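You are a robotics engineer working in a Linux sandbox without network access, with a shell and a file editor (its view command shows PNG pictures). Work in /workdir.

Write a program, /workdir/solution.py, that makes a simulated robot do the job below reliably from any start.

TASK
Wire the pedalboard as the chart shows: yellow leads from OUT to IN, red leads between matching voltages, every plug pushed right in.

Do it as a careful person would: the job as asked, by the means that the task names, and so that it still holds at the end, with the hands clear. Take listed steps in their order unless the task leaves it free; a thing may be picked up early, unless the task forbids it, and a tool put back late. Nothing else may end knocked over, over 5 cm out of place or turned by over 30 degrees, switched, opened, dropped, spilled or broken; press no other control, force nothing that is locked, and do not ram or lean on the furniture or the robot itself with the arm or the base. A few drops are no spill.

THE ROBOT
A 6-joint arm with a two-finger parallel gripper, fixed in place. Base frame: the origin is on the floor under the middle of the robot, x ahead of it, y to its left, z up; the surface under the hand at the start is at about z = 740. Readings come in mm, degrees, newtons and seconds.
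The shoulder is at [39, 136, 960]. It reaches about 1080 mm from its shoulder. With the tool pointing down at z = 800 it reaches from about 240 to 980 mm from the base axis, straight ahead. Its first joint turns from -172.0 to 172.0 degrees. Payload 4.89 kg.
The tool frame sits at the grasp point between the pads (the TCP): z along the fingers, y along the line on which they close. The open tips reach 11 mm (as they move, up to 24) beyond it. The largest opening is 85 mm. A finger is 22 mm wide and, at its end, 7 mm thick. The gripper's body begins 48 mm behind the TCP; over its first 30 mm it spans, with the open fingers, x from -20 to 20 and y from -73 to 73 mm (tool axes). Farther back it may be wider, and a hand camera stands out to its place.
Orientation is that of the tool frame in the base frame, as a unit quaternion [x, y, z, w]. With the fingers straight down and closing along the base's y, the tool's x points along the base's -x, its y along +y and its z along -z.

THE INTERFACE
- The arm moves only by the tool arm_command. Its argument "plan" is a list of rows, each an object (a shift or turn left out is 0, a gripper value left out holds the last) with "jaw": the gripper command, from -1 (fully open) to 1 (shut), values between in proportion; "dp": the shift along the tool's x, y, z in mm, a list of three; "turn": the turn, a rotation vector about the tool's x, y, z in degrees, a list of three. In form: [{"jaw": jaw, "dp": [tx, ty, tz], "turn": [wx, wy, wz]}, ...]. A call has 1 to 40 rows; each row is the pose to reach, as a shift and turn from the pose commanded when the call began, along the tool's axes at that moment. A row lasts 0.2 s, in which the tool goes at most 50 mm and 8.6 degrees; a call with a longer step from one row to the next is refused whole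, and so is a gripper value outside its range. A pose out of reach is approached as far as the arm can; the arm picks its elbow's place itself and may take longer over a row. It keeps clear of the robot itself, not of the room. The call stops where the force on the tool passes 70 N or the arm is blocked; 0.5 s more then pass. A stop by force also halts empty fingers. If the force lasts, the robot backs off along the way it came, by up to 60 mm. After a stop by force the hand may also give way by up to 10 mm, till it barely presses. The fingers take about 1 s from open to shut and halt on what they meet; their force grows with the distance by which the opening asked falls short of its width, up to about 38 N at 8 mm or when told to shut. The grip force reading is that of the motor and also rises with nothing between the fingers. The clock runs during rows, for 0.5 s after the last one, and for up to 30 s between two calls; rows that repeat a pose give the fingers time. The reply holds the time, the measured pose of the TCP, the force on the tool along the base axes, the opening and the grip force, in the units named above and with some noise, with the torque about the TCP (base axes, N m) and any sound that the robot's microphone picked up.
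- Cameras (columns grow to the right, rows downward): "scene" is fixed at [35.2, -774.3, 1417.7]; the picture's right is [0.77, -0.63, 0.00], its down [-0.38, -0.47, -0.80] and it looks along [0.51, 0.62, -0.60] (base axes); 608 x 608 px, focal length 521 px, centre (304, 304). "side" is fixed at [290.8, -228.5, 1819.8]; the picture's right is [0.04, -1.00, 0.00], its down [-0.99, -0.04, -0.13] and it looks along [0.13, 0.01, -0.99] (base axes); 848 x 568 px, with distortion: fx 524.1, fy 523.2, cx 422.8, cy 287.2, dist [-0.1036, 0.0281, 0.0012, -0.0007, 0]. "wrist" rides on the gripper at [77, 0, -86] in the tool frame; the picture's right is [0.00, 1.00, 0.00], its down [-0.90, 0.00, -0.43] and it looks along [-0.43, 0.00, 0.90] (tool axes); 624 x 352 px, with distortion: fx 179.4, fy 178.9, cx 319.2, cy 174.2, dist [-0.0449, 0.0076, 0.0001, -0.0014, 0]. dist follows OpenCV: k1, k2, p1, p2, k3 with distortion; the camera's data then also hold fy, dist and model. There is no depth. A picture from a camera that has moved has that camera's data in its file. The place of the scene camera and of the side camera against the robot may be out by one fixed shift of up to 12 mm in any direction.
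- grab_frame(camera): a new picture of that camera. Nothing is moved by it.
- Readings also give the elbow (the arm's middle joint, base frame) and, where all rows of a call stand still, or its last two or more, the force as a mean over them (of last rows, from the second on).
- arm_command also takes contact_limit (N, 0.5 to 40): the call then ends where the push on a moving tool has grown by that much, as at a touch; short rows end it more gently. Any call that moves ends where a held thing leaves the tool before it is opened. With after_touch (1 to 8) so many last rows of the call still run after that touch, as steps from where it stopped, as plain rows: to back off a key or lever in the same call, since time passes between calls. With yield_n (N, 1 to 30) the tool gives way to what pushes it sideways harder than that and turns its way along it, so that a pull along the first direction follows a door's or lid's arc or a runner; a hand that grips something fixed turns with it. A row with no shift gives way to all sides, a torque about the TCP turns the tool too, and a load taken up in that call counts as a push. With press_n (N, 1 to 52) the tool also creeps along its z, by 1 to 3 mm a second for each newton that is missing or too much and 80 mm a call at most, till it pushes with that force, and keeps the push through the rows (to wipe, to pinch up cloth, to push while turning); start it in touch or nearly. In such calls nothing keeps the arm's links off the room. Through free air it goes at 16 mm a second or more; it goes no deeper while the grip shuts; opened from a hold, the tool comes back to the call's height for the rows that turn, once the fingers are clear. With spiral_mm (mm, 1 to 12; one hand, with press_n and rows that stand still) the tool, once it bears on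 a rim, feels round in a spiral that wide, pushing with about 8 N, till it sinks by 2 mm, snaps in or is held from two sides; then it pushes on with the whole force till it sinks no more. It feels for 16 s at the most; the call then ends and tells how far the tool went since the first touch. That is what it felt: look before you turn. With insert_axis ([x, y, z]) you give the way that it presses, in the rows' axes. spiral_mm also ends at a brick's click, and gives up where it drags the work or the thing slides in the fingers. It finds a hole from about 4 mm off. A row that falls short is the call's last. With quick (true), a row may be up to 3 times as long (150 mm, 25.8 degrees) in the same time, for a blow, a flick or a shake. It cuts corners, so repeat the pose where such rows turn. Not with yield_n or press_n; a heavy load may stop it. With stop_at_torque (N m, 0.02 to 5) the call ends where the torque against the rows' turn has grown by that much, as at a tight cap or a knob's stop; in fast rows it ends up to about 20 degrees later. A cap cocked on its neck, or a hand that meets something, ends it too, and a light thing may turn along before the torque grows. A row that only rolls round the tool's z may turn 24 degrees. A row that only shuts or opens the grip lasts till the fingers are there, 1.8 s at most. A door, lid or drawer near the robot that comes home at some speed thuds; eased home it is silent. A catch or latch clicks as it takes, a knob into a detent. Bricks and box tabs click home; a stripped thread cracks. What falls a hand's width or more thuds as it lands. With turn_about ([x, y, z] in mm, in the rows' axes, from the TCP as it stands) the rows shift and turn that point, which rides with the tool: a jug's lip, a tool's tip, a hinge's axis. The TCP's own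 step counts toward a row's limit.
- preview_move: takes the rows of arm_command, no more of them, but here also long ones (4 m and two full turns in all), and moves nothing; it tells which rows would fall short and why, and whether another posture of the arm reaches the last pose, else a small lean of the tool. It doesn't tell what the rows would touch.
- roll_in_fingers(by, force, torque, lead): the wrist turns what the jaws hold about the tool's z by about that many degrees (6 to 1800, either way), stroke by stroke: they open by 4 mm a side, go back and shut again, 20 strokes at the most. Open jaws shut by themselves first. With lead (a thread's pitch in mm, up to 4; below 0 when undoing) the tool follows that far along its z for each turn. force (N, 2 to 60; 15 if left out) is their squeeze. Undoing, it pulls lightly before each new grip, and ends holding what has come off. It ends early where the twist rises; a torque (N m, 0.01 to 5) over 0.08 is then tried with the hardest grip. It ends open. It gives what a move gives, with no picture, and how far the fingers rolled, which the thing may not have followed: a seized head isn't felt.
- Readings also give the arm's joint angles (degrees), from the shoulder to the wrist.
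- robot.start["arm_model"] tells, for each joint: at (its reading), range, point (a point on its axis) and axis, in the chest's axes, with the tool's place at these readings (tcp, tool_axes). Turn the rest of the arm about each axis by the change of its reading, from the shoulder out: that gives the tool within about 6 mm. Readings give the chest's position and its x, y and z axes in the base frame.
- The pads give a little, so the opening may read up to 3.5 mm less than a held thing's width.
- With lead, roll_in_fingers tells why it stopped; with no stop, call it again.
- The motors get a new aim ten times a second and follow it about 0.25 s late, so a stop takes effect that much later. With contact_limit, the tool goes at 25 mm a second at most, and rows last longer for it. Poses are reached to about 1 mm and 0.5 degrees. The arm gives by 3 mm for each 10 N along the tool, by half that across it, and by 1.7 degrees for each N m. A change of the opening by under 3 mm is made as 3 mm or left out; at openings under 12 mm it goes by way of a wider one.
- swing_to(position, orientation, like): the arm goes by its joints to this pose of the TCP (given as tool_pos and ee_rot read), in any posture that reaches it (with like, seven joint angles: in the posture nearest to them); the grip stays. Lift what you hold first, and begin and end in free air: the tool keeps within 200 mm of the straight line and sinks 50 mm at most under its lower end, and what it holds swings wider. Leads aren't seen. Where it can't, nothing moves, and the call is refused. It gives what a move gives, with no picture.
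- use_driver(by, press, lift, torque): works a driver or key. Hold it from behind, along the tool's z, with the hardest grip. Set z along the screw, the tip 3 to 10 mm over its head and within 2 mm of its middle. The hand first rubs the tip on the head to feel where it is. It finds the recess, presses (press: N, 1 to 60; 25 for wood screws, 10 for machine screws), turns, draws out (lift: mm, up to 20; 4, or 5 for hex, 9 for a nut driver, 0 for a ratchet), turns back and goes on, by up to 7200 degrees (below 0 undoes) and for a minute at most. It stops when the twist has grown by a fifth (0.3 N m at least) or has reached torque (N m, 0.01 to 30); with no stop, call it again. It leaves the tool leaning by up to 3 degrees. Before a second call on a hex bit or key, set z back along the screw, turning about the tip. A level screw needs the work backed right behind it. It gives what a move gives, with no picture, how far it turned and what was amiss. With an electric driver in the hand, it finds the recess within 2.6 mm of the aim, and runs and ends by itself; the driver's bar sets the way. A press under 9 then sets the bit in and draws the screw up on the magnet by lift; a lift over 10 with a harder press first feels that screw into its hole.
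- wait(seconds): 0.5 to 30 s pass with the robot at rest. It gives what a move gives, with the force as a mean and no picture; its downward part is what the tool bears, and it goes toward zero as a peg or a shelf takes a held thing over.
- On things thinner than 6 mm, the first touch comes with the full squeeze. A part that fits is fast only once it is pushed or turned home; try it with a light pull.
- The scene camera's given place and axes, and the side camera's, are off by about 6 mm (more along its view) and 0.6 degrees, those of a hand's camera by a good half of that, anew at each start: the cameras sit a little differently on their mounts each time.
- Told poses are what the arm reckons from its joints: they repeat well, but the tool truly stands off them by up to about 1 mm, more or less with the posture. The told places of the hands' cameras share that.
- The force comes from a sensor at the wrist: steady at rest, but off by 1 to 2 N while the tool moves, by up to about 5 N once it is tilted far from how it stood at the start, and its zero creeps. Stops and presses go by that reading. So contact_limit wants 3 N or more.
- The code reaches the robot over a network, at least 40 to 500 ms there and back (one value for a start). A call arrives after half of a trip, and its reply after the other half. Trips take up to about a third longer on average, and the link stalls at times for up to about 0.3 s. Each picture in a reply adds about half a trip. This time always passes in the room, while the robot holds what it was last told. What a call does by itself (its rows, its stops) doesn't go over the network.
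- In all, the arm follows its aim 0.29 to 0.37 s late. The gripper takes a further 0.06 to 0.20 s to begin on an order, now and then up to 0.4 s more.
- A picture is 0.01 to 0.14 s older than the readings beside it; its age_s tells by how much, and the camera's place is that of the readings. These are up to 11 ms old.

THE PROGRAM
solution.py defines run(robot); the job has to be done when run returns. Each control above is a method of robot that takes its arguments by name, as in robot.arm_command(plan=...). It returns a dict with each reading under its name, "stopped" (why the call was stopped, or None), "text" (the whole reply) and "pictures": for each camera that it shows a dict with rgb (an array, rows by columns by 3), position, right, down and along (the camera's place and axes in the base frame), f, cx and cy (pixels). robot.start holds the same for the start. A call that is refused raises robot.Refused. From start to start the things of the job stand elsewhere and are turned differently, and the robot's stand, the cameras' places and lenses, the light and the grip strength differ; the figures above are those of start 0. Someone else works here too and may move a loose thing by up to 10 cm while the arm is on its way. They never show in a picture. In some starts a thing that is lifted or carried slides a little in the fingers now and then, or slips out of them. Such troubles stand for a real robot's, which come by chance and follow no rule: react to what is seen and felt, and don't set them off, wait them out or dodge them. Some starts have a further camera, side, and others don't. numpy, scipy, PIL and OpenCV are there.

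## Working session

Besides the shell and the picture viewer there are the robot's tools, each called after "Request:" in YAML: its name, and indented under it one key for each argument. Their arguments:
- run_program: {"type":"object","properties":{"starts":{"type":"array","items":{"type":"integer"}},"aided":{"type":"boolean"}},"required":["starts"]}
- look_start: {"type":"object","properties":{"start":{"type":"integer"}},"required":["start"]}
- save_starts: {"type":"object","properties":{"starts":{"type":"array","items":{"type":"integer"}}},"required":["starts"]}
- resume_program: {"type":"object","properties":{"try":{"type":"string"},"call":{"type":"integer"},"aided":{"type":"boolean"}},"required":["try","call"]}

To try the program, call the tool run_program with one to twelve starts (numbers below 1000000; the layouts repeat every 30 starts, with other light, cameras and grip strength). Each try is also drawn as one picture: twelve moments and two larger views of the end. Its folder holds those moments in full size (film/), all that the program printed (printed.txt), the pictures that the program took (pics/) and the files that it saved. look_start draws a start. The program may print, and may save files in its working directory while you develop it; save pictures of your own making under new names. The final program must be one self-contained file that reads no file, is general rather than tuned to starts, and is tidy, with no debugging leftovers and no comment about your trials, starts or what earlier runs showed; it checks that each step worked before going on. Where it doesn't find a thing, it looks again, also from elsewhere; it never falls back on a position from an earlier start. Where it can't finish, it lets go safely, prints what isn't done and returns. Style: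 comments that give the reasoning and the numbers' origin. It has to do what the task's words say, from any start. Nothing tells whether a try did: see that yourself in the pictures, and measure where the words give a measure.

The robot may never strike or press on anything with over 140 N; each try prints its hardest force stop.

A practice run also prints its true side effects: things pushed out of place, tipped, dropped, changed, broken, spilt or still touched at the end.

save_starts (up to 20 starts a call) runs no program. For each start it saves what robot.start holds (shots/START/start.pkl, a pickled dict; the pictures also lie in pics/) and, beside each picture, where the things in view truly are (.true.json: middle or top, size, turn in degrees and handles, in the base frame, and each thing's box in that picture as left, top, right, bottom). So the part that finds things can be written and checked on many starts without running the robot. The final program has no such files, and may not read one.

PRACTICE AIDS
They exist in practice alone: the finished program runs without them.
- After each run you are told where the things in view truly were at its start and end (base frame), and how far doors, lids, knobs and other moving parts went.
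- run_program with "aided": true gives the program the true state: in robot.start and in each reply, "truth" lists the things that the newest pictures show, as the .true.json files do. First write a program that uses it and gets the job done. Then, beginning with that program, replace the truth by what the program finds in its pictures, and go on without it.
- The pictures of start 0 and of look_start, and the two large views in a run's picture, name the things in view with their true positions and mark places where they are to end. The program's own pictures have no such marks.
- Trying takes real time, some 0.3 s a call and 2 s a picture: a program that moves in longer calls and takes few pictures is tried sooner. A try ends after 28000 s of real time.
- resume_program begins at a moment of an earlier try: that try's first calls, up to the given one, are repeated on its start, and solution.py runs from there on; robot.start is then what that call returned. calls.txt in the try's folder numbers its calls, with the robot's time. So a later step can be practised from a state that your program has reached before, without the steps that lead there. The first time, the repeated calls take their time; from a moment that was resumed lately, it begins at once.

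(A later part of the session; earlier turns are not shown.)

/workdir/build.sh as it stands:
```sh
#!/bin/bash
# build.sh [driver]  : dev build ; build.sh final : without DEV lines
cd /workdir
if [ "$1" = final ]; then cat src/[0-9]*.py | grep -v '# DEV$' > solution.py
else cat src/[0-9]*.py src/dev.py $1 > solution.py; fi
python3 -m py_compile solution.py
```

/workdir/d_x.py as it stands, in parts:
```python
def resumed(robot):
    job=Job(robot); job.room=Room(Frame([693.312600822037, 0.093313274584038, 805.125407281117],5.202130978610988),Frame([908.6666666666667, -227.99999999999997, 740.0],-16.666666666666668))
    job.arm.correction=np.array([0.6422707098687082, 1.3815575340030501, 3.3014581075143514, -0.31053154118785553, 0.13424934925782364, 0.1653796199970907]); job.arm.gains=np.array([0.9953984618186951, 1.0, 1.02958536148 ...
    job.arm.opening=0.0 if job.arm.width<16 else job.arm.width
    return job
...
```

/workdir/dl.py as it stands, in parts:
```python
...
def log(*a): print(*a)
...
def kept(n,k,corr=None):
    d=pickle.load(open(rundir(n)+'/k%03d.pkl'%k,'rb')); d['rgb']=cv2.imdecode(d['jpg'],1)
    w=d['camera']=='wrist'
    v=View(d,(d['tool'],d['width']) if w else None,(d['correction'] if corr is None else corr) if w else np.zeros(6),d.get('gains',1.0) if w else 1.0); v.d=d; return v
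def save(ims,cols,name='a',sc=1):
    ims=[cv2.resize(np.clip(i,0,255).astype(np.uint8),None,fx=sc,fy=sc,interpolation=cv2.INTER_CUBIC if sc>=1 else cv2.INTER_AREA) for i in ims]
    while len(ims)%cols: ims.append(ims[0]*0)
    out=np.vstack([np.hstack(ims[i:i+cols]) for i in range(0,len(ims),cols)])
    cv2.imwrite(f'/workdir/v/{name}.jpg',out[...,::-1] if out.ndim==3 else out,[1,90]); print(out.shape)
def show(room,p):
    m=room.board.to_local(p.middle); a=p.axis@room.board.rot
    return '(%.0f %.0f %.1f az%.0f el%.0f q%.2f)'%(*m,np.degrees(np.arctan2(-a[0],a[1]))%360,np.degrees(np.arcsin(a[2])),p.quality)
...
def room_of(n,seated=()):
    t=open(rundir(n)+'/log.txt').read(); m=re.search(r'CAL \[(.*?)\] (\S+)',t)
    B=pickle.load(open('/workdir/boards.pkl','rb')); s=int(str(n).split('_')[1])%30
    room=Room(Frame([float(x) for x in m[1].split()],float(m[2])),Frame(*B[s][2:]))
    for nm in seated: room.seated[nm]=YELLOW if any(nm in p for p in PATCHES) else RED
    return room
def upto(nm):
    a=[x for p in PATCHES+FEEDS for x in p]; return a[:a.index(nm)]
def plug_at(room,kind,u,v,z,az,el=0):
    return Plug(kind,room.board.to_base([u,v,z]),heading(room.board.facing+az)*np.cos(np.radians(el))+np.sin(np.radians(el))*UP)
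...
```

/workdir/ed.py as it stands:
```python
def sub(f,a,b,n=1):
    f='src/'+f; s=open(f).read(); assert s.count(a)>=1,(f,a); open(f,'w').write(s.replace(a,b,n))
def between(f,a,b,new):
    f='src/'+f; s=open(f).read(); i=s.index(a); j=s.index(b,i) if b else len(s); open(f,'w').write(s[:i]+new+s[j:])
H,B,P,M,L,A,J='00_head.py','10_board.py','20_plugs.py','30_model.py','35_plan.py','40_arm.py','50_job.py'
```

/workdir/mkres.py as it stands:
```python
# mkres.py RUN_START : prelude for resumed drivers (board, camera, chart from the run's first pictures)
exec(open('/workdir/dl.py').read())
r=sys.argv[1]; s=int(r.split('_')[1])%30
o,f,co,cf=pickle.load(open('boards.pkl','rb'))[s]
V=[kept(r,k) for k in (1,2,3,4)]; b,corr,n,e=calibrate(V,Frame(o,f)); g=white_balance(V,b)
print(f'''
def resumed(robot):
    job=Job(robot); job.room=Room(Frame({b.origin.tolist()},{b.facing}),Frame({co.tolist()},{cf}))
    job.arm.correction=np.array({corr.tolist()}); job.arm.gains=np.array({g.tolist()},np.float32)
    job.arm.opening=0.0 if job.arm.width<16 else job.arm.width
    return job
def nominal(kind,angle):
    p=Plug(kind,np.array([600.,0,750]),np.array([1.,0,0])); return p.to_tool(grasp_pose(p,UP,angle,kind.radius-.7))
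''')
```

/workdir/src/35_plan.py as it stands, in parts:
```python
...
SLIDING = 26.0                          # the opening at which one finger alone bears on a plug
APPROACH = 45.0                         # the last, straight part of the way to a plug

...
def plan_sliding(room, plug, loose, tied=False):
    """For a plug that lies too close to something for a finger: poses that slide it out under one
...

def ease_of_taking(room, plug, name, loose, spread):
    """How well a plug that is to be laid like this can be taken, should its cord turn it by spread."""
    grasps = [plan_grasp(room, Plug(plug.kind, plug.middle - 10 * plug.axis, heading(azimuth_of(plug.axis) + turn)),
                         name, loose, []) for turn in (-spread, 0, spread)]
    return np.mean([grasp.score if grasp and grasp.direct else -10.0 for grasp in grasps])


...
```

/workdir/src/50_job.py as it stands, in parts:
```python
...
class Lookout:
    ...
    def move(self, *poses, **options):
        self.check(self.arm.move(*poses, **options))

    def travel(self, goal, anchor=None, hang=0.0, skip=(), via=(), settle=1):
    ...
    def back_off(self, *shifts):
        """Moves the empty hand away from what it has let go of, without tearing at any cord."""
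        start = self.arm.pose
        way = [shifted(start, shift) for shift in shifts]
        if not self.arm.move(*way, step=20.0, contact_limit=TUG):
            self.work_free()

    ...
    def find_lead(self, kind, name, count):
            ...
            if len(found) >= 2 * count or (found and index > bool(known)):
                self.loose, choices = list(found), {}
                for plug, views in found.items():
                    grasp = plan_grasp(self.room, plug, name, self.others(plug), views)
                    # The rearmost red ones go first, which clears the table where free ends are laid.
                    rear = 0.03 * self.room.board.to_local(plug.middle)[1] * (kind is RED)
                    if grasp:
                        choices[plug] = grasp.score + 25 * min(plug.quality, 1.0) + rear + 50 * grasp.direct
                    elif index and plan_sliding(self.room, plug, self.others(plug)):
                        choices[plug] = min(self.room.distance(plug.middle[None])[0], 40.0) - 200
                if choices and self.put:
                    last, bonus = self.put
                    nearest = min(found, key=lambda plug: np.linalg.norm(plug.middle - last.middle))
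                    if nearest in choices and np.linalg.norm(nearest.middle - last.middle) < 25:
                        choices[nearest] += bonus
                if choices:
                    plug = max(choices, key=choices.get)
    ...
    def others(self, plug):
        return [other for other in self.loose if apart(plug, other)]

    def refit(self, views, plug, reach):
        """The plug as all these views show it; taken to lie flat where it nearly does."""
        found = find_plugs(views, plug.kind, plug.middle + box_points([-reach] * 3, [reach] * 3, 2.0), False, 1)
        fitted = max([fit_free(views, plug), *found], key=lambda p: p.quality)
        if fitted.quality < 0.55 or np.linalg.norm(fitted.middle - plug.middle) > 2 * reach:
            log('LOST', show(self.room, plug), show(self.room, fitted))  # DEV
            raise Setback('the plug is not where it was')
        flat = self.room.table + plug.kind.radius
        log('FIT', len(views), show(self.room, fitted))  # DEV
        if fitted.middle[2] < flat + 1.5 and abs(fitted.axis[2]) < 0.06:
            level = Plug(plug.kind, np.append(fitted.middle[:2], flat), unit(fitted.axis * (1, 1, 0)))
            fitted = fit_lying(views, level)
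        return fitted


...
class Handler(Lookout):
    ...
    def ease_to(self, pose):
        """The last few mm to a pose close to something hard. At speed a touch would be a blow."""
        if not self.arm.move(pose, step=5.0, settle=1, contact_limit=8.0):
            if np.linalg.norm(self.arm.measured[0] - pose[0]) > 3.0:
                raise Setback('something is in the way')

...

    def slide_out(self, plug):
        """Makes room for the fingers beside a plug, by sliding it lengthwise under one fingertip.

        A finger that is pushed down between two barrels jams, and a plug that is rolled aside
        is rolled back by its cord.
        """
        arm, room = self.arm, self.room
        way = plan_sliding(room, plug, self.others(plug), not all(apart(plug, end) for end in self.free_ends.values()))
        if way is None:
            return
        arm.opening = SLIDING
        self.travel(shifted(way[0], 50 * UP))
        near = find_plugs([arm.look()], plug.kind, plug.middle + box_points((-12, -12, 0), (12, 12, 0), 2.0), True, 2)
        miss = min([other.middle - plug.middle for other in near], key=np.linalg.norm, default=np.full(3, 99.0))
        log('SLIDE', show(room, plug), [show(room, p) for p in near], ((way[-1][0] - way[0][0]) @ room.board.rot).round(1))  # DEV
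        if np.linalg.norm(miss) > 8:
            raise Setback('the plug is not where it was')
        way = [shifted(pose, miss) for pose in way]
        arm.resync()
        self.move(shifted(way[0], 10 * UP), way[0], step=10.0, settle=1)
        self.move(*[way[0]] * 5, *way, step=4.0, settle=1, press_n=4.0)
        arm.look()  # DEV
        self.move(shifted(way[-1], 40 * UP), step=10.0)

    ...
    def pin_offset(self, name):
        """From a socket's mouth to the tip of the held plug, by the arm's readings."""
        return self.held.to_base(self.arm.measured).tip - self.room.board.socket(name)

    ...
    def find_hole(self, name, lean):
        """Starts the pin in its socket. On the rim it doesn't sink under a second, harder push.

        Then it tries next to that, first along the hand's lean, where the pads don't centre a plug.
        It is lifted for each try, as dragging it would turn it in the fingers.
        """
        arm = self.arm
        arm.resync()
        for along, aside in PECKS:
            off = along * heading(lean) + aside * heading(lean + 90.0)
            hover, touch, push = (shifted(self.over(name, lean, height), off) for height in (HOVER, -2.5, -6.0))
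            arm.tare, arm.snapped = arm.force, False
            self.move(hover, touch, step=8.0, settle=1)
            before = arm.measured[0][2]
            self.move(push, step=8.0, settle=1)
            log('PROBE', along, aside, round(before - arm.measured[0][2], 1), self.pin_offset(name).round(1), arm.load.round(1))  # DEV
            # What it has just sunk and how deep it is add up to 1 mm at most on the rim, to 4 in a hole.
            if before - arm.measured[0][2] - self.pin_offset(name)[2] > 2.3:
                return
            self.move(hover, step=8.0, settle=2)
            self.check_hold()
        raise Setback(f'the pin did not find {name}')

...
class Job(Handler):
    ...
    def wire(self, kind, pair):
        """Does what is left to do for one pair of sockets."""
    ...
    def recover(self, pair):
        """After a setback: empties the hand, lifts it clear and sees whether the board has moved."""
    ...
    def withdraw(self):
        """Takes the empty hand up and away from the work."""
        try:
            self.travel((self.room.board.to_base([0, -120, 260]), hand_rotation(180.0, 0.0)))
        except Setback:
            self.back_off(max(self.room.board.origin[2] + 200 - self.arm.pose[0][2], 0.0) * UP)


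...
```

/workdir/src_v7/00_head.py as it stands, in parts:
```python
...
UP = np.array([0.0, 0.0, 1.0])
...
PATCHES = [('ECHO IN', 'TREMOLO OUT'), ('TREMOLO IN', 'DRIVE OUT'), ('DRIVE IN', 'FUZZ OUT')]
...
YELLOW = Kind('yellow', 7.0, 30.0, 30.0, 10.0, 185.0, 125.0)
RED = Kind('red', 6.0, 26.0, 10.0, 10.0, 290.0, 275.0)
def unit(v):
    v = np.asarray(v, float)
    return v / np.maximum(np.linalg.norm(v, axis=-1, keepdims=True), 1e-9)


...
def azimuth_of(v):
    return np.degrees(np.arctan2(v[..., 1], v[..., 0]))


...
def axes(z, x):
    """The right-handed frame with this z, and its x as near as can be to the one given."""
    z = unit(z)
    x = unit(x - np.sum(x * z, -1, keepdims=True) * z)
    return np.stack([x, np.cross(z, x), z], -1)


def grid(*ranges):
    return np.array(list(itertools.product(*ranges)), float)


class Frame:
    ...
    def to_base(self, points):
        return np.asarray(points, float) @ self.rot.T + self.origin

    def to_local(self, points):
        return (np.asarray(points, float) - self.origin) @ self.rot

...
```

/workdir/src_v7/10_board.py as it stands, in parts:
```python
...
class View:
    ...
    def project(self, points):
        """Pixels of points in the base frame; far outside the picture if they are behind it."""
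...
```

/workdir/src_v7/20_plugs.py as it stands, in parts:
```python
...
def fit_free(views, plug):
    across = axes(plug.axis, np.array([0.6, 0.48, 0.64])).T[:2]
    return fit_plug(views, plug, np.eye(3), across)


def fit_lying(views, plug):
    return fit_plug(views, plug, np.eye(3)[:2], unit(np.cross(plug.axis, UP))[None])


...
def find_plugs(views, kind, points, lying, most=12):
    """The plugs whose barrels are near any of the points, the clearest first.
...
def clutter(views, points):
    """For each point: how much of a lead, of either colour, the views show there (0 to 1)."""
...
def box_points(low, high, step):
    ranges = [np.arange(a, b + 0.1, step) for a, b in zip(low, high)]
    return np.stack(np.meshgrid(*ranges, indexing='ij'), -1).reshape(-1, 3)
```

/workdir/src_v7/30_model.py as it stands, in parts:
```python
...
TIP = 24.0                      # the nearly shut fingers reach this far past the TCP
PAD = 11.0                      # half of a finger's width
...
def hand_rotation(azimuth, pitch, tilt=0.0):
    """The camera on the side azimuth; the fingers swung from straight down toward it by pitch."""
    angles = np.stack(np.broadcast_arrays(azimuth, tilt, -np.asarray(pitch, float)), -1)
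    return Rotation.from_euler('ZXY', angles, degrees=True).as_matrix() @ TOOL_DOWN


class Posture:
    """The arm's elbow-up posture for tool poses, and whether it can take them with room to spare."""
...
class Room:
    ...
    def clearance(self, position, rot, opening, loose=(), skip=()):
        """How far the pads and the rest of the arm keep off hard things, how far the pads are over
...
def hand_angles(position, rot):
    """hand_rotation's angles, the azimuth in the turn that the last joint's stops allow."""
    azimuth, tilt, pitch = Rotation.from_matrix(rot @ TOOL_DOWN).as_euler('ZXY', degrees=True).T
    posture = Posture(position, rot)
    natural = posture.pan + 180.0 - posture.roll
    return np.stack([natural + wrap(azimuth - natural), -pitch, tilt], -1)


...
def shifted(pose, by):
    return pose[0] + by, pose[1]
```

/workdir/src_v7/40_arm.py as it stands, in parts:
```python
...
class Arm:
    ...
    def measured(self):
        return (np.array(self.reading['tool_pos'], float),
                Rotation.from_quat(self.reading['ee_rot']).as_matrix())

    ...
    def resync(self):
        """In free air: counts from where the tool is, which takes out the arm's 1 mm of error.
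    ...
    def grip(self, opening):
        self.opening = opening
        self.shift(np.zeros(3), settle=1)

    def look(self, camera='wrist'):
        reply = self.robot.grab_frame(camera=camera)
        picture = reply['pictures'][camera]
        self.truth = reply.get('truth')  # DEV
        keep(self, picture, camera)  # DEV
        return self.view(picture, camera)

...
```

```bash
cd /workdir && cat src/20_plugs.py; cat dl.py
```

```text
# ---------------------------------------------------------------------------------------------
# Finding plugs.
# ---------------------------------------------------------------------------------------------
@dataclass(eq=False)
class Plug:
    """middle is the middle of the barrel, axis points to the pin."""
    kind: Kind
    middle: np.ndarray
    axis: np.ndarray
    quality: float = 1.0

    @property
    def face(self):
        return self.middle + self.kind.barrel / 2 * self.axis

    @property
    def tip(self):
        return self.face + self.kind.pin * self.axis

    @property
    def boot(self):
        return self.middle - (self.kind.barrel + self.kind.boot) / 2 * self.axis

    @property
    def tail(self):
        return self.middle - (self.kind.barrel / 2 + self.kind.boot) * self.axis

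    def moved(self, by):
        return Plug(self.kind, self.middle + by, self.axis, self.quality)

    def to_base(self, pose):
        return Plug(self.kind, pose[0] + pose[1] @ self.middle, pose[1] @ self.axis, self.quality)

    def to_tool(self, pose):
        return Plug(self.kind, (self.middle - pose[0]) @ pose[1], self.axis @ pose[1], self.quality)


def apart(plug, other):
    """Whether these are two plugs, and not two sightings of one."""
    return np.linalg.norm(plug.middle - other.middle) > 10 and np.linalg.norm(plug.boot - other.boot) > 5


def paired(plug, other):
    """Whether these lie as the two plugs of a lead that hasn't been touched: level, 42 mm apart."""
    offset = other.middle - plug.middle
    return abs(np.linalg.norm(offset) - 42) < 5 and abs(offset @ plug.axis) < 10 and plug.axis @ other.axis > 0.97


def white_balance(views, board):
    """Gains that take a camera's colour cast off, judged by the bare table round the board."""
    spots = board.to_base(grid(np.arange(-380, 381, 20), np.arange(-130, 180, 20), [-BOARD_HEIGHT]))
    spots = spots[box_distance(board.to_local(spots), (0, 0, -BOARD_HEIGHT), (240, 130, 1)) > 0]
    colours = []
    for view in views:
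        pixels = view.project(spots)
        colours.append(sample(view.rgb, pixels[view.shows(pixels)]))
    colours = np.concatenate(colours) + 1.0
    wood = np.median(colours / colours[:, 1:2], 0)
    return (np.array(RGB['wood']) / RGB['wood'][1] / wood).astype(np.float32)


def ramp(values, low, high):
    return np.clip((values - low) / (high - low), 0, 1)


def colour_map(view, kind):
    """For each pixel: how much it has the lead's colour, and how much the boot's (both 0 to 1).

    Ratios are used, so that shade doesn't matter. Each ramp runs from what the table or the
    orange pedal give to what the lead gives.
    """
    if kind not in view.cache:
        r, g, b = np.moveaxis(view.rgb * view.gains, -1, 0)
        bright = np.maximum(np.maximum(r, g), b)
        scale = bright + 12
        if kind is YELLOW:
            colour = ramp((np.minimum(r, g) - b) / scale, 0.30, 0.54) * ramp(g / (r + 1), 0.62, 0.72)
        else:
            colour = ramp((r - np.maximum(g, b)) / scale, 0.22, 0.55) * ramp((g - b) / scale, 0.32, 0.22)
        around = cv2.GaussianBlur(cv2.dilate(bright, np.ones((9, 9))), (0, 0), 3)
        dark = ramp(bright / (around + 1), 0.7, 0.35) * (1 - colour)
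        view.cache[kind] = np.stack([colour, dark], -1).astype(np.float32)
    return view.cache[kind]


def plug_quality(views, kind, middles, directions):
    """How much like a plug the pictures look at these poses: about 1 for a real one.

    The barrel has to be coloured and the strips beside it and past its ends not, and the boot
    and the cord's start have to be where they belong. On one side it may touch another plug.
    """
    half, r = kind.barrel / 2, kind.radius
    barrel = grid(np.linspace(-half + 3, half - 3, 5), (-0.55 * r, 0, 0.55 * r))
    left, right = (grid(np.linspace(-half + 2, half - 2, 4), (aside,)) for aside in (-r - 2.5, r + 2.5))
    ends = grid((-half - 5, half + 5), (-0.7 * r, 0, 0.7 * r))
    boot = grid((-half - 5, -half - 7.5), (0,))
    cord = grid((-half - kind.boot - 3, -half - kind.boot - 6), (0,))
    parts = [barrel, left, right, ends, boot, cord]
    spots, splits = np.concatenate(parts), np.cumsum([len(part) for part in parts[:-1]])
    total, count, worst = 0.0, 0, 9.0
    for view in views:
        across = unit(np.cross(directions, middles - view.position))
        pixels = view.project(middles[..., None, :] + spots[:, :1] * directions[..., None, :]
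                              + spots[:, 1:] * across[..., None, :])
        inner, *sides, past, black, thin = (part.mean(-2) for part in
                                            np.split(sample(colour_map(view, kind), pixels), splits, -2))
        beside = 0.75 * np.minimum(*sides) + 0.25 * np.maximum(*sides)
        score = (0.7 * (inner[..., 0] - beside[..., 0] - 0.7 * past[..., 0])
                 + inner[..., 0] * (0.2 * black[..., 1] + 0.15 * thin[..., 0]))
        shown = view.shows(pixels[..., :len(barrel), :]).all(-1)
        total, count = total + score * shown, count + shown
        worst = np.minimum(worst, np.where(shown, score, 9.0))
    return np.where(count >= min(len(views), 2), 0.7 * total / np.maximum(count, 1) + 0.3 * worst, 0.0)


def pixel_rays(view, pixels):
    """Unit rays through pixels, in the base frame."""
    matrix = np.array([[view.focal[0], 0, view.centre[0]], [0, view.focal[1], view.centre[1]], [0, 0, 1]])
    flat = cv2.undistortPoints(pixels.reshape(-1, 1, 2).astype(float), matrix, np.asarray(view.dist))[:, 0]
    return unit(np.column_stack([flat, np.ones(len(flat))])) @ view.rot.T


def outline_misfit(plug, view, rays, seen):
    """The barrel and the boot, drawn with soft edges along these rays, less what is seen there."""
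    kind, offset = plug.kind, plug.middle - view.position
    cosine = rays @ plug.axis
    sine = np.sqrt(np.maximum(1 - cosine ** 2, 0.02))
    aside = np.abs(np.cross(rays, plug.axis) @ offset) / sine       # from the axis to each ray
    along = (cosine * (rays @ offset) - offset @ plug.axis) / sine ** 2
    soft = 2.5 * np.linalg.norm(offset) / view.focal[0]             # edges are 2.5 pixels wide

    def cylinder(middle, half, radius):
        bulge = np.sqrt(np.maximum(radius ** 2 - aside ** 2, 0)) * np.abs(cosine)
        past_end = (np.abs(along - middle) - half) * sine - bulge
        return ramp(radius - aside, -soft / 2, soft / 2) * ramp(-past_end, -soft / 2, soft / 2)

    barrel = cylinder(0.0, kind.barrel / 2, kind.radius)
    boot = cylinder(-(kind.barrel + kind.boot) / 2, kind.boot / 2, 0.55 * kind.radius) * (1 - barrel)
    return np.concatenate([barrel - seen[:, 0], 0.4 * (boot - seen[:, 1])])


def fit_plug(views, plug, moves, turns, stiffness=0.02):
    """Fits a plug to its outline, moving it only along the moves and turning it toward the turns."""
    kind, data = plug.kind, []
    for view in views:
        ends = view.project(np.array([plug.face, plug.tail]))
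        reach = (kind.radius + 5) * view.focal[0] / np.linalg.norm(plug.middle - view.position) * 1.3
        low, high = (ends.min(0) - reach).astype(int), (ends.max(0) + reach).astype(int)
        if view.shows(view.project(plug.middle)) and (high - low).max() < 250:
            pixels = np.stack(np.meshgrid(*map(np.arange, low, high)), -1).reshape(-1, 2).astype(float)
            pixels = pixels[(segment_distance(pixels, *ends) < reach) & view.shows(pixels)]
            data.append((view, pixel_rays(view, pixels), sample(colour_map(view, kind), pixels)))
    if not data:
        return Plug(kind, plug.middle, plug.axis, 0.0)

    def posed(values):      # a turn is counted as mm at 20 mm from the middle
        return Plug(kind, plug.middle + values[:len(moves)] @ moves,
                    unit(plug.axis + values[len(moves):] @ turns / 20.0))

    def misfit(values):
        return np.concatenate([outline_misfit(posed(values), *d) for d in data] + [stiffness * values])

    fitted = posed(least_squares(lambda x: misfit(x - 10), np.full(len(moves) + len(turns), 10.0),
                                 diff_step=0.01, xtol=1e-3, ftol=1e-4, max_nfev=20).x - 10)
    fitted.quality = float(plug_quality(views, kind, fitted.middle, fitted.axis))
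    return fitted


def fit_free(views, plug):
    across = axes(plug.axis, np.array([0.6, 0.48, 0.64])).T[:2]
    return fit_plug(views, plug, np.eye(3), across)


def fit_lying(views, plug):
    return fit_plug(views, plug, np.eye(3)[:2], unit(np.cross(plug.axis, UP))[None])


def barrel_outline(view, plug):
    """Pixels on a barrel's outline, as seen from its cord's side, and the way outward at each."""
    half, radius = plug.kind.barrel / 2, plug.kind.radius
    frame = axes(plug.axis, view.position - plug.middle)
    sides = grid((-87, 87), np.linspace(4 - half, half - 4, 8))       # angle round it, place along it
    rims = np.concatenate([grid((-45, -30, -15, 15, 30, 45), (half,)), grid((115, 125, 235, 245), (-half,))])

    def pixels_of(spots):
        return view.project(plug.middle + (radius * heading(spots[:, 0]) + spots[:, 1:] * UP) @ frame.T)

    pixels = pixels_of(np.concatenate([sides, rims]))
    normals = unit((pixels_of(np.concatenate([sides + (0, 0.1), rims + (1, 0)])) - pixels)[:, ::-1] * (1, -1))
    return pixels, normals * np.sign(np.sum(normals * (pixels - view.project(plug.middle)), 1))[:, None]


def fit_hanging(view, plug):
    """A hanging plug from one view. Its size tells its distance, so its edges are measured finely:
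    each from how the colour passes from inside to outside, which blur doesn't shift."""
    across = axes(plug.axis, view.position - plug.middle).T[:2]
    toward = unit((view.position - plug.middle) * (1, 1, 0))
    steps, values = np.linspace(-3, 3, 25), np.zeros(5)

    def posed(values):
        return Plug(plug.kind, plug.middle + values[:3], unit(plug.axis + values[3:] @ across / 20), plug.quality)

    for _ in range(4):
        pixels, normals = barrel_outline(view, posed(values))
        profile = sample(view.rgb, pixels[:, None] + steps[:, None] * normals[:, None])
        outside = profile[:, -4:].mean(1)
        contrast = profile[:, :4].mean(1) - outside
        inside = np.sum((profile.mean(1) - outside) * contrast, 1) / (np.sum(contrast ** 2, 1) + 1)
        edges = pixels + normals * ((inside - 0.5) * 6.25 + 0.18)[:, None]      # 0.18: its dim border
        weights = np.minimum(np.linalg.norm(contrast, axis=1) / 100, 1) * view.shows(pixels)

        def misfit(values):     # it hardly leans toward the camera or away from it
            errors = np.sum((barrel_outline(view, posed(values))[0] - edges) * normals, 1)
            return np.append(weights * errors, 10 * posed(values).axis @ toward)

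        values = least_squares(misfit, values, loss='soft_l1', f_scale=0.3).x
    return posed(values)


def blob_response(views, kind, points):
    """How much there is a blob of the colour, as thick as a barrel, at each point in all views."""
    response, count = np.full(len(points), 9.0), 0
    for view in views:
        pixels = view.project(points)
        shown = view.shows(pixels)
        if shown.any():
            size = kind.radius * view.focal[0] / np.median(np.linalg.norm(points[shown] - view.position, axis=1))
            colour = colour_map(view, kind)[..., 0]
            blobs = cv2.GaussianBlur(colour, (0, 0), 0.8 * size) - cv2.GaussianBlur(colour, (0, 0), 3 * size)
            response = np.where(shown, np.minimum(response, sample(blobs, pixels)), response)
            count = count + shown
    return np.where(count >= min(len(views), 2), response, 0.0)


def find_plugs(views, kind, points, lying, most=12):
    """The plugs whose barrels are near any of the points, the clearest first.

    If they are taken to be lying on the table, one view will do; otherwise it takes two.
    """
    if lying:       # the blob of two plugs that touch has its peak between them
        directions, nudges = heading(np.arange(0.0, 360.0, 10.0)), box_points((-8, -8, 0), (8, 8, 0), 2)
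    else:
        index = np.arange(240) + 0.5        # evenly over the sphere, on a golden-angle spiral
        height = 1 - index / 120
        directions = heading(137.508 * index) * np.sqrt(1 - height ** 2)[:, None] + height[:, None] * UP
        nudges = np.concatenate([np.zeros((1, 3)), 3.5 * np.eye(3), -3.5 * np.eye(3)])
    response = blob_response(views, kind, points)
    points, response = points[response > 0.2], response[response > 0.2]
    plugs = []
    for _ in range(3 * most):
        if not len(points) or len(plugs) >= most:
            break
        peak = points[np.argmax(response)]
        middles, tried = np.broadcast_arrays((peak + nudges)[:, None], directions[None])
        scores = plug_quality(views, kind, middles, tried)
        for other in plugs:
            scores[segment_distance(middles, other.face, other.tail) < 1.5 * kind.radius] = 0.0
        best = np.unravel_index(np.argmax(scores), scores.shape)
        spent = np.linalg.norm(points - peak, axis=1) < 11
        if scores[best] > 0.35:
            rough = Plug(kind, middles[best], tried[best], scores[best])
            plug = (fit_lying if lying else fit_free)(views, rough)
            if plug.quality < rough.quality - 0.04:     # its outline has run into a neighbour's
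                plug = rough
            if plug.quality > 0.5 and all(apart(plug, other) for other in plugs):
                plugs.append(plug)
                spent = segment_distance(points, plug.face, plug.tail) < kind.radius + 3
        points, response = points[~spent], response[~spent]
    return sorted(plugs, key=lambda p: -p.quality)


def axial_offset(view, plug, reach=14.0):
    """How much farther along its axis a plug is than was thought; None if it isn't there.

    The step from the barrel to the black boot shows on their centre line against any background.
    """
    kind, half = plug.kind, plug.kind.barrel / 2
    sight = view.position - (plug.middle - half * plug.axis)
    frame = axes(plug.axis, sight)
    rim = kind.radius if sight @ plug.axis > 0 else 0.65 * kind.radius    # from behind: the boot's
    step, boot, barrel = 0.25, 20, 32           # 5 mm of the boot and 8 mm of the barrel are compared
    offsets = np.arange(-reach - boot * step, reach + barrel * step, step)
    local = grid((rim,), (-1.2, 0, 1.2), offsets - half).reshape(3, -1, 3)
    pixels = view.project(plug.middle + local @ frame.T)
    r, g, b = (sample(view.rgb, pixels) * view.gains).mean(0).T
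    strength = np.minimum(r, g) - b if kind is YELLOW else r - np.maximum(g, b)
    colour = sample(colour_map(view, kind), pixels)[..., 0].mean(0)
    bright = np.maximum(r, g)
    best = None
    for i in range(boot, len(offsets) - barrel):
        behind, ahead = slice(i - boot, i - 4), slice(i + 4, i + barrel)
        if (colour[ahead].mean() > 0.6 and strength[behind].mean() < 0.45 * strength[ahead].mean()
                and bright[behind].mean() < 0.6 * bright[ahead].mean() and view.shows(pixels[1, i])):
            rise = strength[i:i + 6].mean() - strength[i - 6:i].mean()
            if best is None or rise > best[0]:
                best = rise, offsets[i] - step / 2


def tip_shift(view, plug):
    """How far a patch plug's tip is nearer the camera than was thought, by where its pin seems to end.

    The pin is a mirror, so it is told only by being unlike the strips on its two sides.
    """
    frame = axes(plug.axis, view.position - plug.tip)
    across, offsets = np.array([-5.5, -2, -1, 0, 1, 2, 5.5]), np.arange(-16, 14.1, 0.25)
    strips = sample(view.rgb, view.project(plug.tip + grid((0,), across, offsets).reshape(7, -1, 3) @ frame.T))
    behind = strips[0] + (across[1:-1, None, None] + 5.5) / 11 * (strips[-1] - strips[0])
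    unlike = np.linalg.norm(strips[1:-1] - behind, axis=-1).mean(0)
    end = max(range(20, len(offsets) - 16), key=lambda i: unlike[i - 20:i].mean() - unlike[i:i + 16].mean())
    out, _, along = (view.position - plug.tip) @ frame
    return offsets[end] * out / -along - 3.2        # 3.2: the pin's radius


def clutter(views, points):
    """For each point: how much of a lead, of either colour, the views show there (0 to 1)."""
    most = np.zeros(points.shape[:-1])
    for view in views:
        pixels = view.project(points)
        for kind in (YELLOW, RED):
            most = np.maximum(most, sample(colour_map(view, kind), pixels)[..., 0] * view.shows(pixels))
    return most


def bare(views, points):
    """For each point: 1 if the last view that shows it has bare table there, 0 if not, else 0.5."""
    result = np.full(points.shape[:-1], 0.5)
    for view in views:
        pixels = view.project(points)
        unlike = np.abs(tints(sample(view.rgb, pixels) * view.gains) - tints(RGB['wood']))[..., :2].max(-1)
        result = np.where(view.shows(pixels), ramp(unlike, 0.07, 0.04), result)
    return result


def box_points(low, high, step):
    ranges = [np.arange(a, b + 0.1, step) for a, b in zip(low, high)]
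    return np.stack(np.meshgrid(*ranges, indexing='ij'), -1).reshape(-1, 3)


import glob,pickle,sys
exec(''.join(open(f).read() for f in sorted(glob.glob('/workdir/src/[0-9]*.py'))))
def log(*a): print(*a)
def rundir(n):
    n=str(n).split('_'); return glob.glob('/workdir/runs/%03d_start%s'%(int(n[0]),n[1] if len(n)>1 else '*'))[0]
def kept(n,k,corr=None):
    d=pickle.load(open(rundir(n)+'/k%03d.pkl'%k,'rb')); d['rgb']=cv2.imdecode(d['jpg'],1)
    w=d['camera']=='wrist'
    v=View(d,(d['tool'],d['width']) if w else None,(d['correction'] if corr is None else corr) if w else np.zeros(6),d.get('gains',1.0) if w else 1.0); v.d=d; return v
def save(ims,cols,name='a',sc=1):
    ims=[cv2.resize(np.clip(i,0,255).astype(np.uint8),None,fx=sc,fy=sc,interpolation=cv2.INTER_CUBIC if sc>=1 else cv2.INTER_AREA) for i in ims]
    while len(ims)%cols: ims.append(ims[0]*0)
    out=np.vstack([np.hstack(ims[i:i+cols]) for i in range(0,len(ims),cols)])
    cv2.imwrite(f'/workdir/v/{name}.jpg',out[...,::-1] if out.ndim==3 else out,[1,90]); print(out.shape)
def show(room,p):
    m=room.board.to_local(p.middle); a=p.axis@room.board.rot
    return '(%.0f %.0f %.1f az%.0f el%.0f q%.2f)'%(*m,np.degrees(np.arctan2(-a[0],a[1]))%360,np.degrees(np.arcsin(a[2])),p.quality)
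import re
def room_of(n,seated=()):
    t=open(rundir(n)+'/log.txt').read(); m=re.search(r'CAL \[(.*?)\] (\S+)',t)
    B=pickle.load(open('/workdir/boards.pkl','rb')); s=int(str(n).split('_')[1])%30
    room=Room(Frame([float(x) for x in m[1].split()],float(m[2])),Frame(*B[s][2:]))
    for nm in seated: room.seated[nm]=YELLOW if any(nm in p for p in PATCHES) else RED
    return room
def upto(nm):
    a=[x for p in PATCHES+FEEDS for x in p]; return a[:a.index(nm)]
def plug_at(room,kind,u,v,z,az,el=0):
    return Plug(kind,room.board.to_base([u,v,z]),heading(room.board.facing+az)*np.cos(np.radians(el))+np.sin(np.radians(el))*UP)
def why(room,start,goal,opening=24.,load=None):
    for nm,p in (('start',start),('goal',goal)):
        po=Posture(*p); print(' ',nm,room.board.to_local(p[0]).round(),p[0].round(),hand_angles(*p).round(),'span %.0f roll %.0f pan %.0f'%(po.span,po.roll,po.pan),np.round(room.clearance(*p,opening),0))
    r=plan_route(room,start,goal,opening,load); print('  route',r and len(r))
def job_at(room,pose,opening=24.):
    class A: pass
    j=Job.__new__(Job); j.room=room; j.arm=A(); j.arm.opening=opening; j.arm.pose=pose; j.arm.resync=lambda:None; j.arm.look=lambda:None; j.held=None; j.loose=[]; j.scans=[]
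    j.move=lambda *a,**k:None
    j.slow=0
    def follow(p,r,**o):
        j.slow+=len(p)*bool(o); j.arm.pose=(p[-1],r[-1]); return True
    j.arm.follow=follow; j.arm.width=13.; j.put=None
    return j
true_miss=lambda *a:''
```

```bash
cd /workdir && cat > t42.py <<'EOF'
exec(open('dl.py').read())
r='33_1216'; room=room_of(r); V=[kept(r,k) for k in (67,68,69,70)]
p=plug_at(room,RED,-211,273,-59.5,292)
ims=[]
for name,vs in (('67,69,70',[V[0],V[2],V[3]]),('68,69,70',V[1:]),('69,70',V[2:]),('68,70',[V[1],V[3]])):
    f=fit_free(vs,p); l=fit_lying(vs,p)
    g=find_plugs(vs,RED,p.middle+box_points([-5]*3,[5]*3,2.0),False,1)
    print(name,show(room,f),show(room,l),[show(room,x) for x in g])
q=plug_at(room,RED,-211,273,-58.7,293,15)
for v in V:
    print(unit(p.middle-v.position).round(2),np.linalg.norm(p.middle-v.position).round(),p.axis.round(2))
    c=v.project(p.middle).astype(int); im=cv2.resize(np.pad(v.rgb,((40,40),(40,40),(0,0)))[c[1]:c[1]+80,c[0]:c[0]+80],None,fx=5,fy=5,interpolation=cv2.INTER_CUBIC)
    for pl,col in ((p,(0,255,0)),(q,(0,0,255))):
        for x in (pl.tip,pl.face,pl.middle-13*pl.axis,pl.tail): cv2.circle(im,tuple(((v.project(x)-c+40.5)*5).astype(int).tolist()),3,col,-1)
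    ims.append(im)
save(ims,4)
EOF
python3 t42.py; grep -n '^SCAN red' runs/033_start1216/log.txt | head -3 | cut -c1-250
python3 - <<'EOF'
import glob,re
o=[]
for d in sorted(glob.glob('/workdir/runs/03[13]_start*')+glob.glob('/workdir/runs/02[25]_start*')):
    L=[l for l in open(d+'/log.txt') if not l.startswith('   ')]
    for i,l in enumerate(L):
        if l.startswith('PROBE'):
            n=next((x for x in L[i+1:] if x.startswith(('STANDING','PROBE','SETBACK','PRESS'))),'')
            m=re.match(r'STANDING (\S+ DC|\d+V) 0 (\S+)',n)
            if m: o.append(float(m[2]))
print(sorted(o)[:16],len(o))
EOF
```

```text
67,69,70 (-211 273 -58.4 az291 el-1 q1.05) (-211 273 -59.5 az291 el0 q1.05) ['(-211 273 -58.3 az291 el-2 q1.05)']
68,69,70 (-211 273 -59.2 az291 el-1 q0.95) (-211 273 -59.5 az291 el0 q0.96) ['(-211 273 -58.7 az293 el15 q1.05)']
69,70 (-211 273 -58.4 az291 el-1 q1.05) (-211 273 -59.5 az291 el0 q1.05) ['(-211 273 -58.3 az291 el-2 q1.05)']
68,70 (-211 273 -61.0 az292 el-7 q0.85) (-211 273 -59.5 az291 el0 q0.92) ['(-211 273 -61.0 az292 el-7 q0.85)']
[ 0.72 -0.37 -0.59] 408.0 [ 0.31 -0.95  0.  ]
[ 0.54 -0.45 -0.71] 334.0 [ 0.31 -0.95  0.  ]
[-0.2  -0.05 -0.98] 151.0 [ 0.31 -0.95  0.  ]
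[ 0.07 -0.22 -0.97] 181.0 [ 0.31 -0.95  0.  ]
(400, 1600, 3)
410:SCAN red -340 -40 ['(-267 -51 -59.5 az266 el0 q1.04)', '(-264 -9 -59.5 az266 el0 q1.03)', '(-347 -45 -59.5 az286 el0 q0.96)', '(-357 -5 -59.5 az284 el0 q0.87)']
413:SCAN red -340 130 ['(-264 -9 -59.5 az266 el0 q1.05)', '(-196 148 -59.5 az300 el0 q1.04)', '(-217 183 -59.5 az301 el0 q1.02)', '(-194 234 -59.5 az292 el0 q1.01)', '(-209 273 -59.5 az294 el0 q0.98)']
481:SCAN red -262 64 ['(-194 143 -59.5 az303 el0 q1.05)', '(-217 182 -59.5 az301 el0 q1.05)', '(-264 -10 -59.5 az266 el0 q1.02)', '(-267 -52 -59.5 az266 el0 q1.02)', '(-357 -7 -59.5 az284 el0 q0.92)', '(-346 -47 -59.5 az284 el0 q0.83)']
[-11.375, -9.375, -7.625, -6.625, -6.625, -6.625, -6.375, -6.125, -6.125, -5.875, -5.875, -5.625, -5.625, -5.625, -5.625, -5.375] 341
```

View /workdir/v/a.jpg

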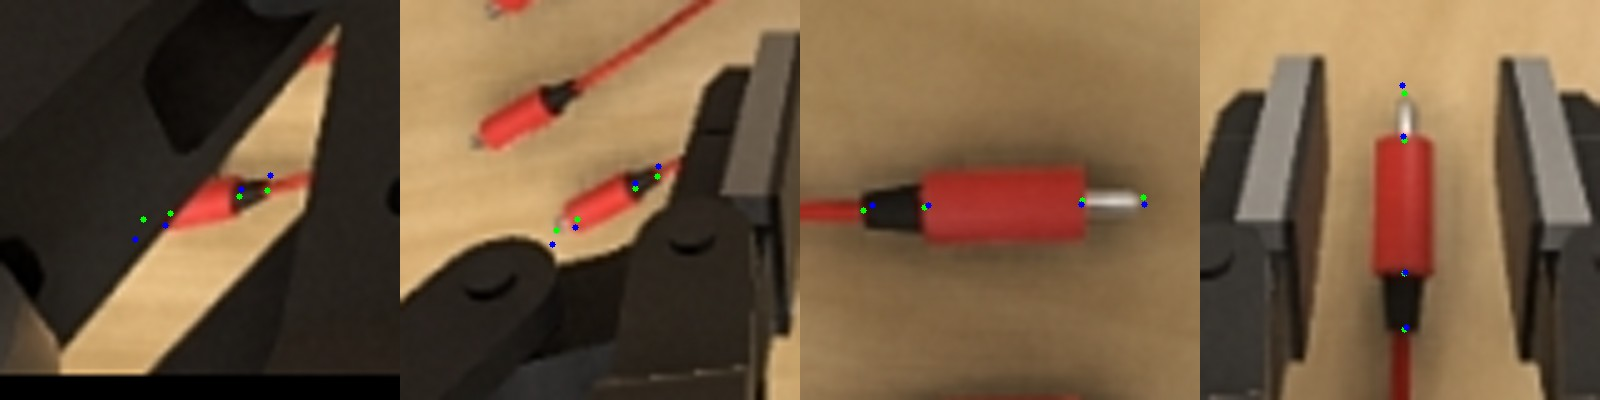

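```bash
cd /workdir && python3 - <<'EOF'
from ed import *
sub(P,"""            if plug.quality < rough.quality - 0.04:     # its outline has run into a neighbour's""","""            if lying and plug.quality < rough.quality - 0.04:       # its outline has run into a neighbour's""")
sub(J,"""        if fitted.middle[2] < flat + 1.5 and abs(fitted.axis[2]) < 0.06:""","""        if fitted.middle[2] < flat + 1.5 and fitted.axis[2] > -0.06:      # only its cord can tip it, tail up""")
sub(J,"""            # What it has just sunk and how deep it is add up to 1 mm at most on the rim, to 4 in a hole.
            if before - arm.measured[0][2] - self.pin_offset(name)[2] > 2.3:""","""            # What it has just sunk and how deep it is add up to 2.4 mm at most on the rim, to 3.2 in a hole.
            if before - arm.measured[0][2] - self.pin_offset(name)[2] > 2.8:""")
sub(L,"""APPROACH = 45.0 ""","""SPREAD = 40.0                           # the opening that parts a patch lead's plugs by a finger or two
APPROACH = 45.0 """)
sub(L,"""def ease_of_taking(""",'''def plan_spreading(room, plug, loose, views):
    """For a patch plug that lies against its partner: a pose with the shut fingers on the bare
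    table between their two cords; None if there is none."""
    poses = []
    for other in loose:
        if plug.kind is other.kind is YELLOW and np.linalg.norm(other.middle - plug.middle) < 35:
            frame = axes(UP, plug.axis + other.axis)
            between = np.append((plug.tail + other.tail)[:2] / 2, room.table + 1.0)
            footprint = box_points((-PAD - 1, -9, 2), (PAD + 1, 9, 2), 1.5) @ frame.T
            for back, aside, facing in grid(range(20, 56, 5), range(-9, 10, 3), (0, 180)):
                place = between + frame @ (-back, aside, 0)
                pose = place + TIP * UP, hand_rotation(azimuth_of(frame[:, 0]) + facing, 0.0)
                free = room.clearance(*pose, SPREAD, loose)
                if min(free.pads, free.rest - 8, free.wrist) > 0 and clutter(views, place + footprint).max() < 0.5:
                    poses.append((back + abs(aside) + abs(Posture(*pose).roll) / 100, len(poses), pose))
    return min(poses)[2] if poses else None


def ease_of_taking(''')
sub(J,"""            if lying:
                self.slide_out(plug)
""","""            if lying and not self.spread(plug, views):
                self.slide_out(plug)
""")
sub(J,"""    def slide_out(self, plug):""",'''    def spread(self, plug, views):
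        """Parts the plugs of a patch lead by opening the fingers between its cords, as one of them
        can't be slid without the other. False if it doesn't lie that way."""
        arm, pose = self.arm, plan_spreading(self.room, plug, self.others(plug), views)
        if pose is None:
            return False
        arm.opening = 0.0
        self.travel(shifted(pose, APPROACH * UP))
        arm.resync()
        self.move(shifted(pose, 15 * UP), step=20.0)
        self.ease_to(pose)
        arm.look()  # DEV
        arm.grip(SPREAD)
        self.move(pose, settle=25)      # the cord takes some seconds to keep a new shape
        arm.look()  # DEV
        arm.grip(SPREAD / 2)
        self.back_off(APPROACH * UP)
        log('SPREAD', show(self.room, plug))  # DEV
        return True

    def slide_out(self, plug):''')
sub(J,"""                    elif index and plan_sliding(self.room, plug, self.others(plug)):""","""                    elif index and (plan_spreading(self.room, plug, self.others(plug), views)
                                    or plan_sliding(self.room, plug, self.others(plug))):""")
EOF
cat > t43.py <<'EOF'
exec(open('dl.py').read())
import time
r='33_1213'; room=room_of(r,upto('DRIVE IN')); ims=[]
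for k in (65,66,72,73):
    v=kept(r,k); pts=room.board.to_base(box_points((250,-190,-58.5),(550,60,-58.5),2.5))
    ps=find_plugs([v],YELLOW,pts,True); t=time.time()
    pose=plan_spreading(room,ps[0],ps[1:],[v]); print(k,[show(room,p) for p in ps],pose and (room.board.to_local(pose[0]).round(),hand_angles(*pose).round()),round(time.time()-t,2))
    im=v.rgb.copy()
    if pose:
        c=v.project(pose[0]+np.array([[11,7,24],[11,-7,24],[-11,-7,24],[-11,7,24]])@pose[1].T); cv2.polylines(im,[c.round().astype(np.int32)],True,(0,0,255),1)
    ims.append(im)
save(ims,2,sc=1.3)
EOF
python3 t43.py; grep -nE ' (44[0-9]|45[0-9])\.[0-9] s' runs/033_start1213/calls.txt | cut -d: -f2 | tr '\n' ';'
```

```text
65 ['(438 -56 -58.5 az357 el0 q0.89)', '(454 -54 -58.5 az7 el0 q0.87)'] (array([ 454., -110.,  -40.]), array([185.,  -0.,   0.])) 0.1
66 ['(456 -54 -58.5 az7 el0 q0.87)', '(437 -56 -58.5 az357 el0 q0.86)'] (array([ 451., -115.,  -40.]), array([185.,  -0.,   0.])) 0.09
72 ['(464 -89 -58.5 az45 el0 q0.85)', '(453 -101 -58.5 az27 el0 q0.82)'] (array([ 490., -139.,  -40.]), array([39., -0.,  0.])) 0.09
73 ['(464 -89 -58.5 az43 el0 q0.84)', '(454 -103 -58.5 az27 el0 q0.80)'] (array([ 487., -131.,  -40.]), array([38., -0.,  0.])) 0.09
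(916, 1622, 3)
232 441.5 s arm_command;233 442.9 s arm_command;234 447.1 s arm_command;235 447.2 s grab_frame;236 450.3 s arm_command;237 450.4 s grab_frame;238 452.6 s arm_command;239 452.7 s grab_frame;240 454.4 s arm_command;241 454.5 s grab_frame;242 457.4 s arm_command;243 457.5 s grab_frame;244 459.8 s arm_command;
```

View /workdir/v/a.jpg

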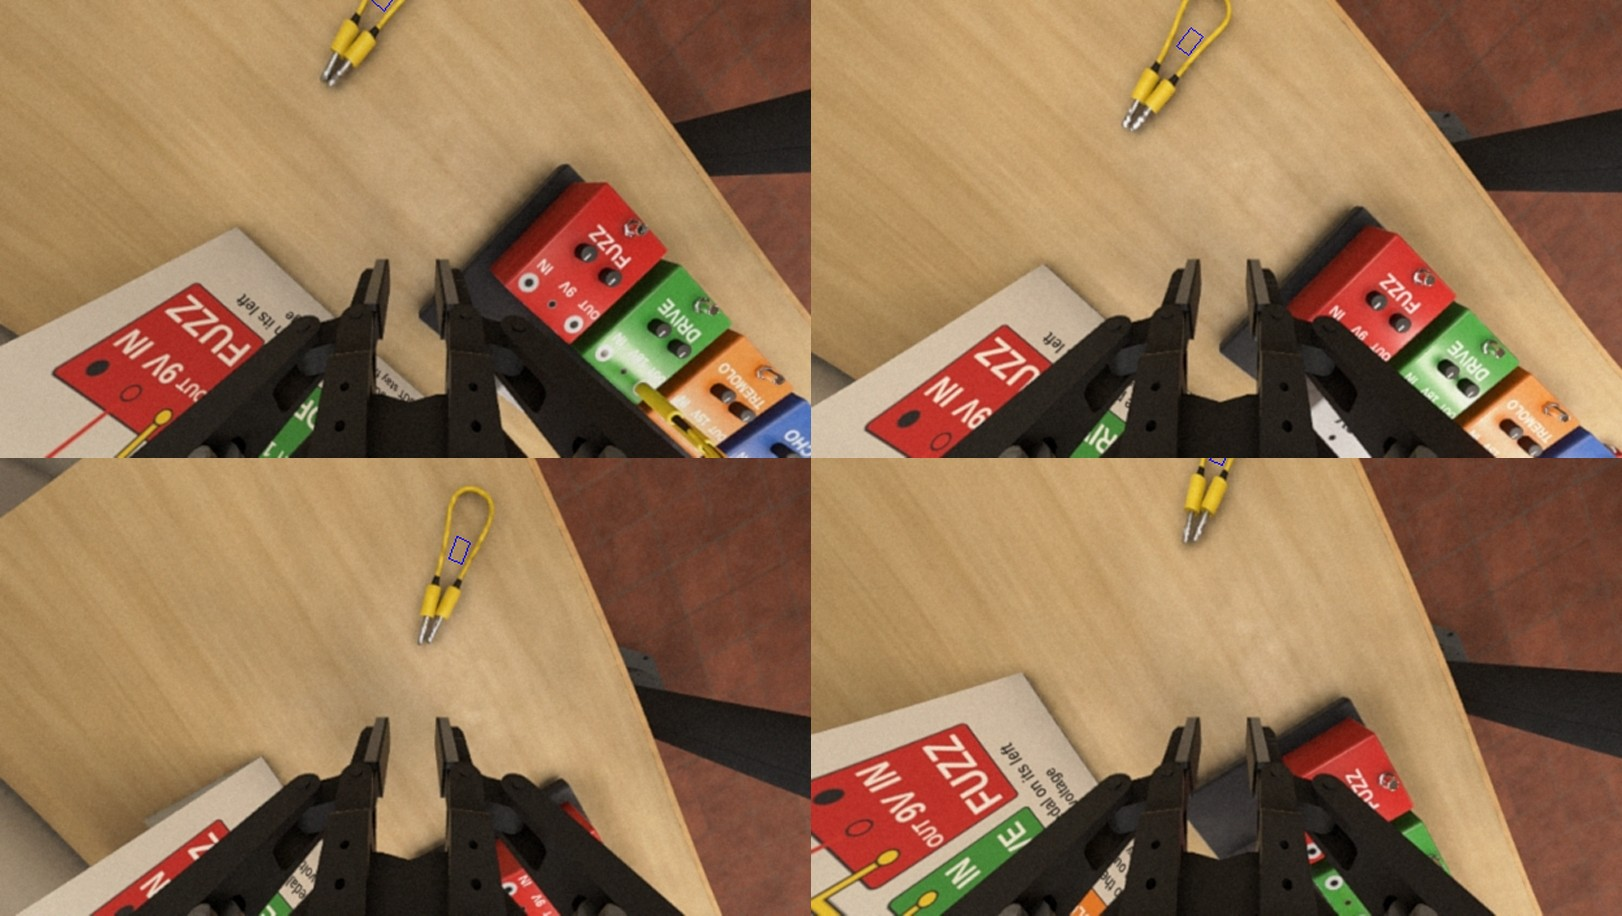

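```bash
cd /workdir && python3 mkres.py 33_1213 > pre1213.py && cat > d_cont.py <<'EOF'
def cont(robot,done,pair,tries=6):
    job=resumed(robot); room=job.room
    for p in done:
        for n in p: room.seated[n]=YELLOW if p in PATCHES else RED
    for _ in range(tries):
        try:
            job.wire(YELLOW if pair in PATCHES else RED,pair); break
        except Setback as s:
            log('SETBACK',pair,s); print(s); job.arm.look(); job.recover(pair)
    job.withdraw(); job.arm.look(); print(list(room.seated)[-2:])
EOF
(cat pre1213.py d_cont.py; echo "def run(robot): cont(robot,PATCHES[:2],PATCHES[2])") > d_x.py && ./build.sh d_x.py
```

```text
(no output)
```

Request:
resume_program:
  try: "033_start1213"
  call: 233

```text
start 1213: the program ran to its end; ended at 639 s after 111 calls; force stops 0; side effects: none; picture: runs/034_start1213/film.png
truly, at the start (base frame, mm): yellow patch lead middle [585.0, -593.0, 745.0]; yellow patch plug middle [531.0, -530.0, 747.0], turned 28.0 degrees; yellow patch plug middle [566.0, -513.0, 747.0], turned 2.0 degrees; yellow patch lead middle [633.0, -584.0, 747.0]; yellow patch plug middle [636.0, -502.0, 747.0], turned -17.0 degrees; yellow patch plug middle [676.0, -512.0, 747.0], turned -26.0 degrees; yellow patch lead middle [735.0, -584.0, 744.0]; yellow patch plug middle [721.0, -502.0, 747.0], turned 15.0 degrees; yellow patch plug middle [763.0, -505.0, 747.0], turned 158.0 degrees; red power lead middle [503.0, 212.0, 742.0]; red power plug middle [467.0, 122.0, 746.0], turned 3.0 degrees; red power plug middle [509.0, 115.0, 746.0], turned 157.0 degrees; red power lead middle [566.0, 171.0, 742.0]; red power plug middle [567.0, 74.0, 746.0], turned 25.0 degrees; red power plug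 middle [608.0, 84.0, 746.0], turned 179.0 degrees; red power lead middle [665.0, 188.0, 742.0]
truly, at the end (base frame, mm): yellow patch lead middle [651.0, -294.0, 891.0]; yellow patch plug middle [653.0, -271.0, 811.0], turned -166.0 degrees; yellow patch plug middle [655.0, -316.0, 811.0], turned -168.0 degrees; yellow patch lead middle [655.0, -78.0, 889.0]; yellow patch plug middle [644.0, -105.0, 811.0], turned 23.0 degrees; yellow patch plug middle [641.0, -60.0, 811.0], turned 17.0 degrees; yellow patch lead middle [652.0, -187.0, 891.0]; yellow patch plug middle [650.0, -211.0, 811.0], turned 13.0 degrees; yellow patch plug middle [647.0, -165.0, 811.0], turned 8.0 degrees; red power lead middle [503.0, 212.0, 742.0]; red power plug middle [467.0, 122.0, 746.0], turned 3.0 degrees; red power plug middle [509.0, 115.0, 746.0], turned 157.0 degrees; red power lead middle [566.0, 171.0, 742.0]; red power plug middle [567.0, 74.0, 746.0], turned 25.0 degrees; red power plug middle [608.0, 84.0, 746.0], turned 179.0 degrees; red power lead middle [665.0, 188.0, 742.0]
there was no room to take the plug
['FUZZ OUT', 'DRIVE IN']
```

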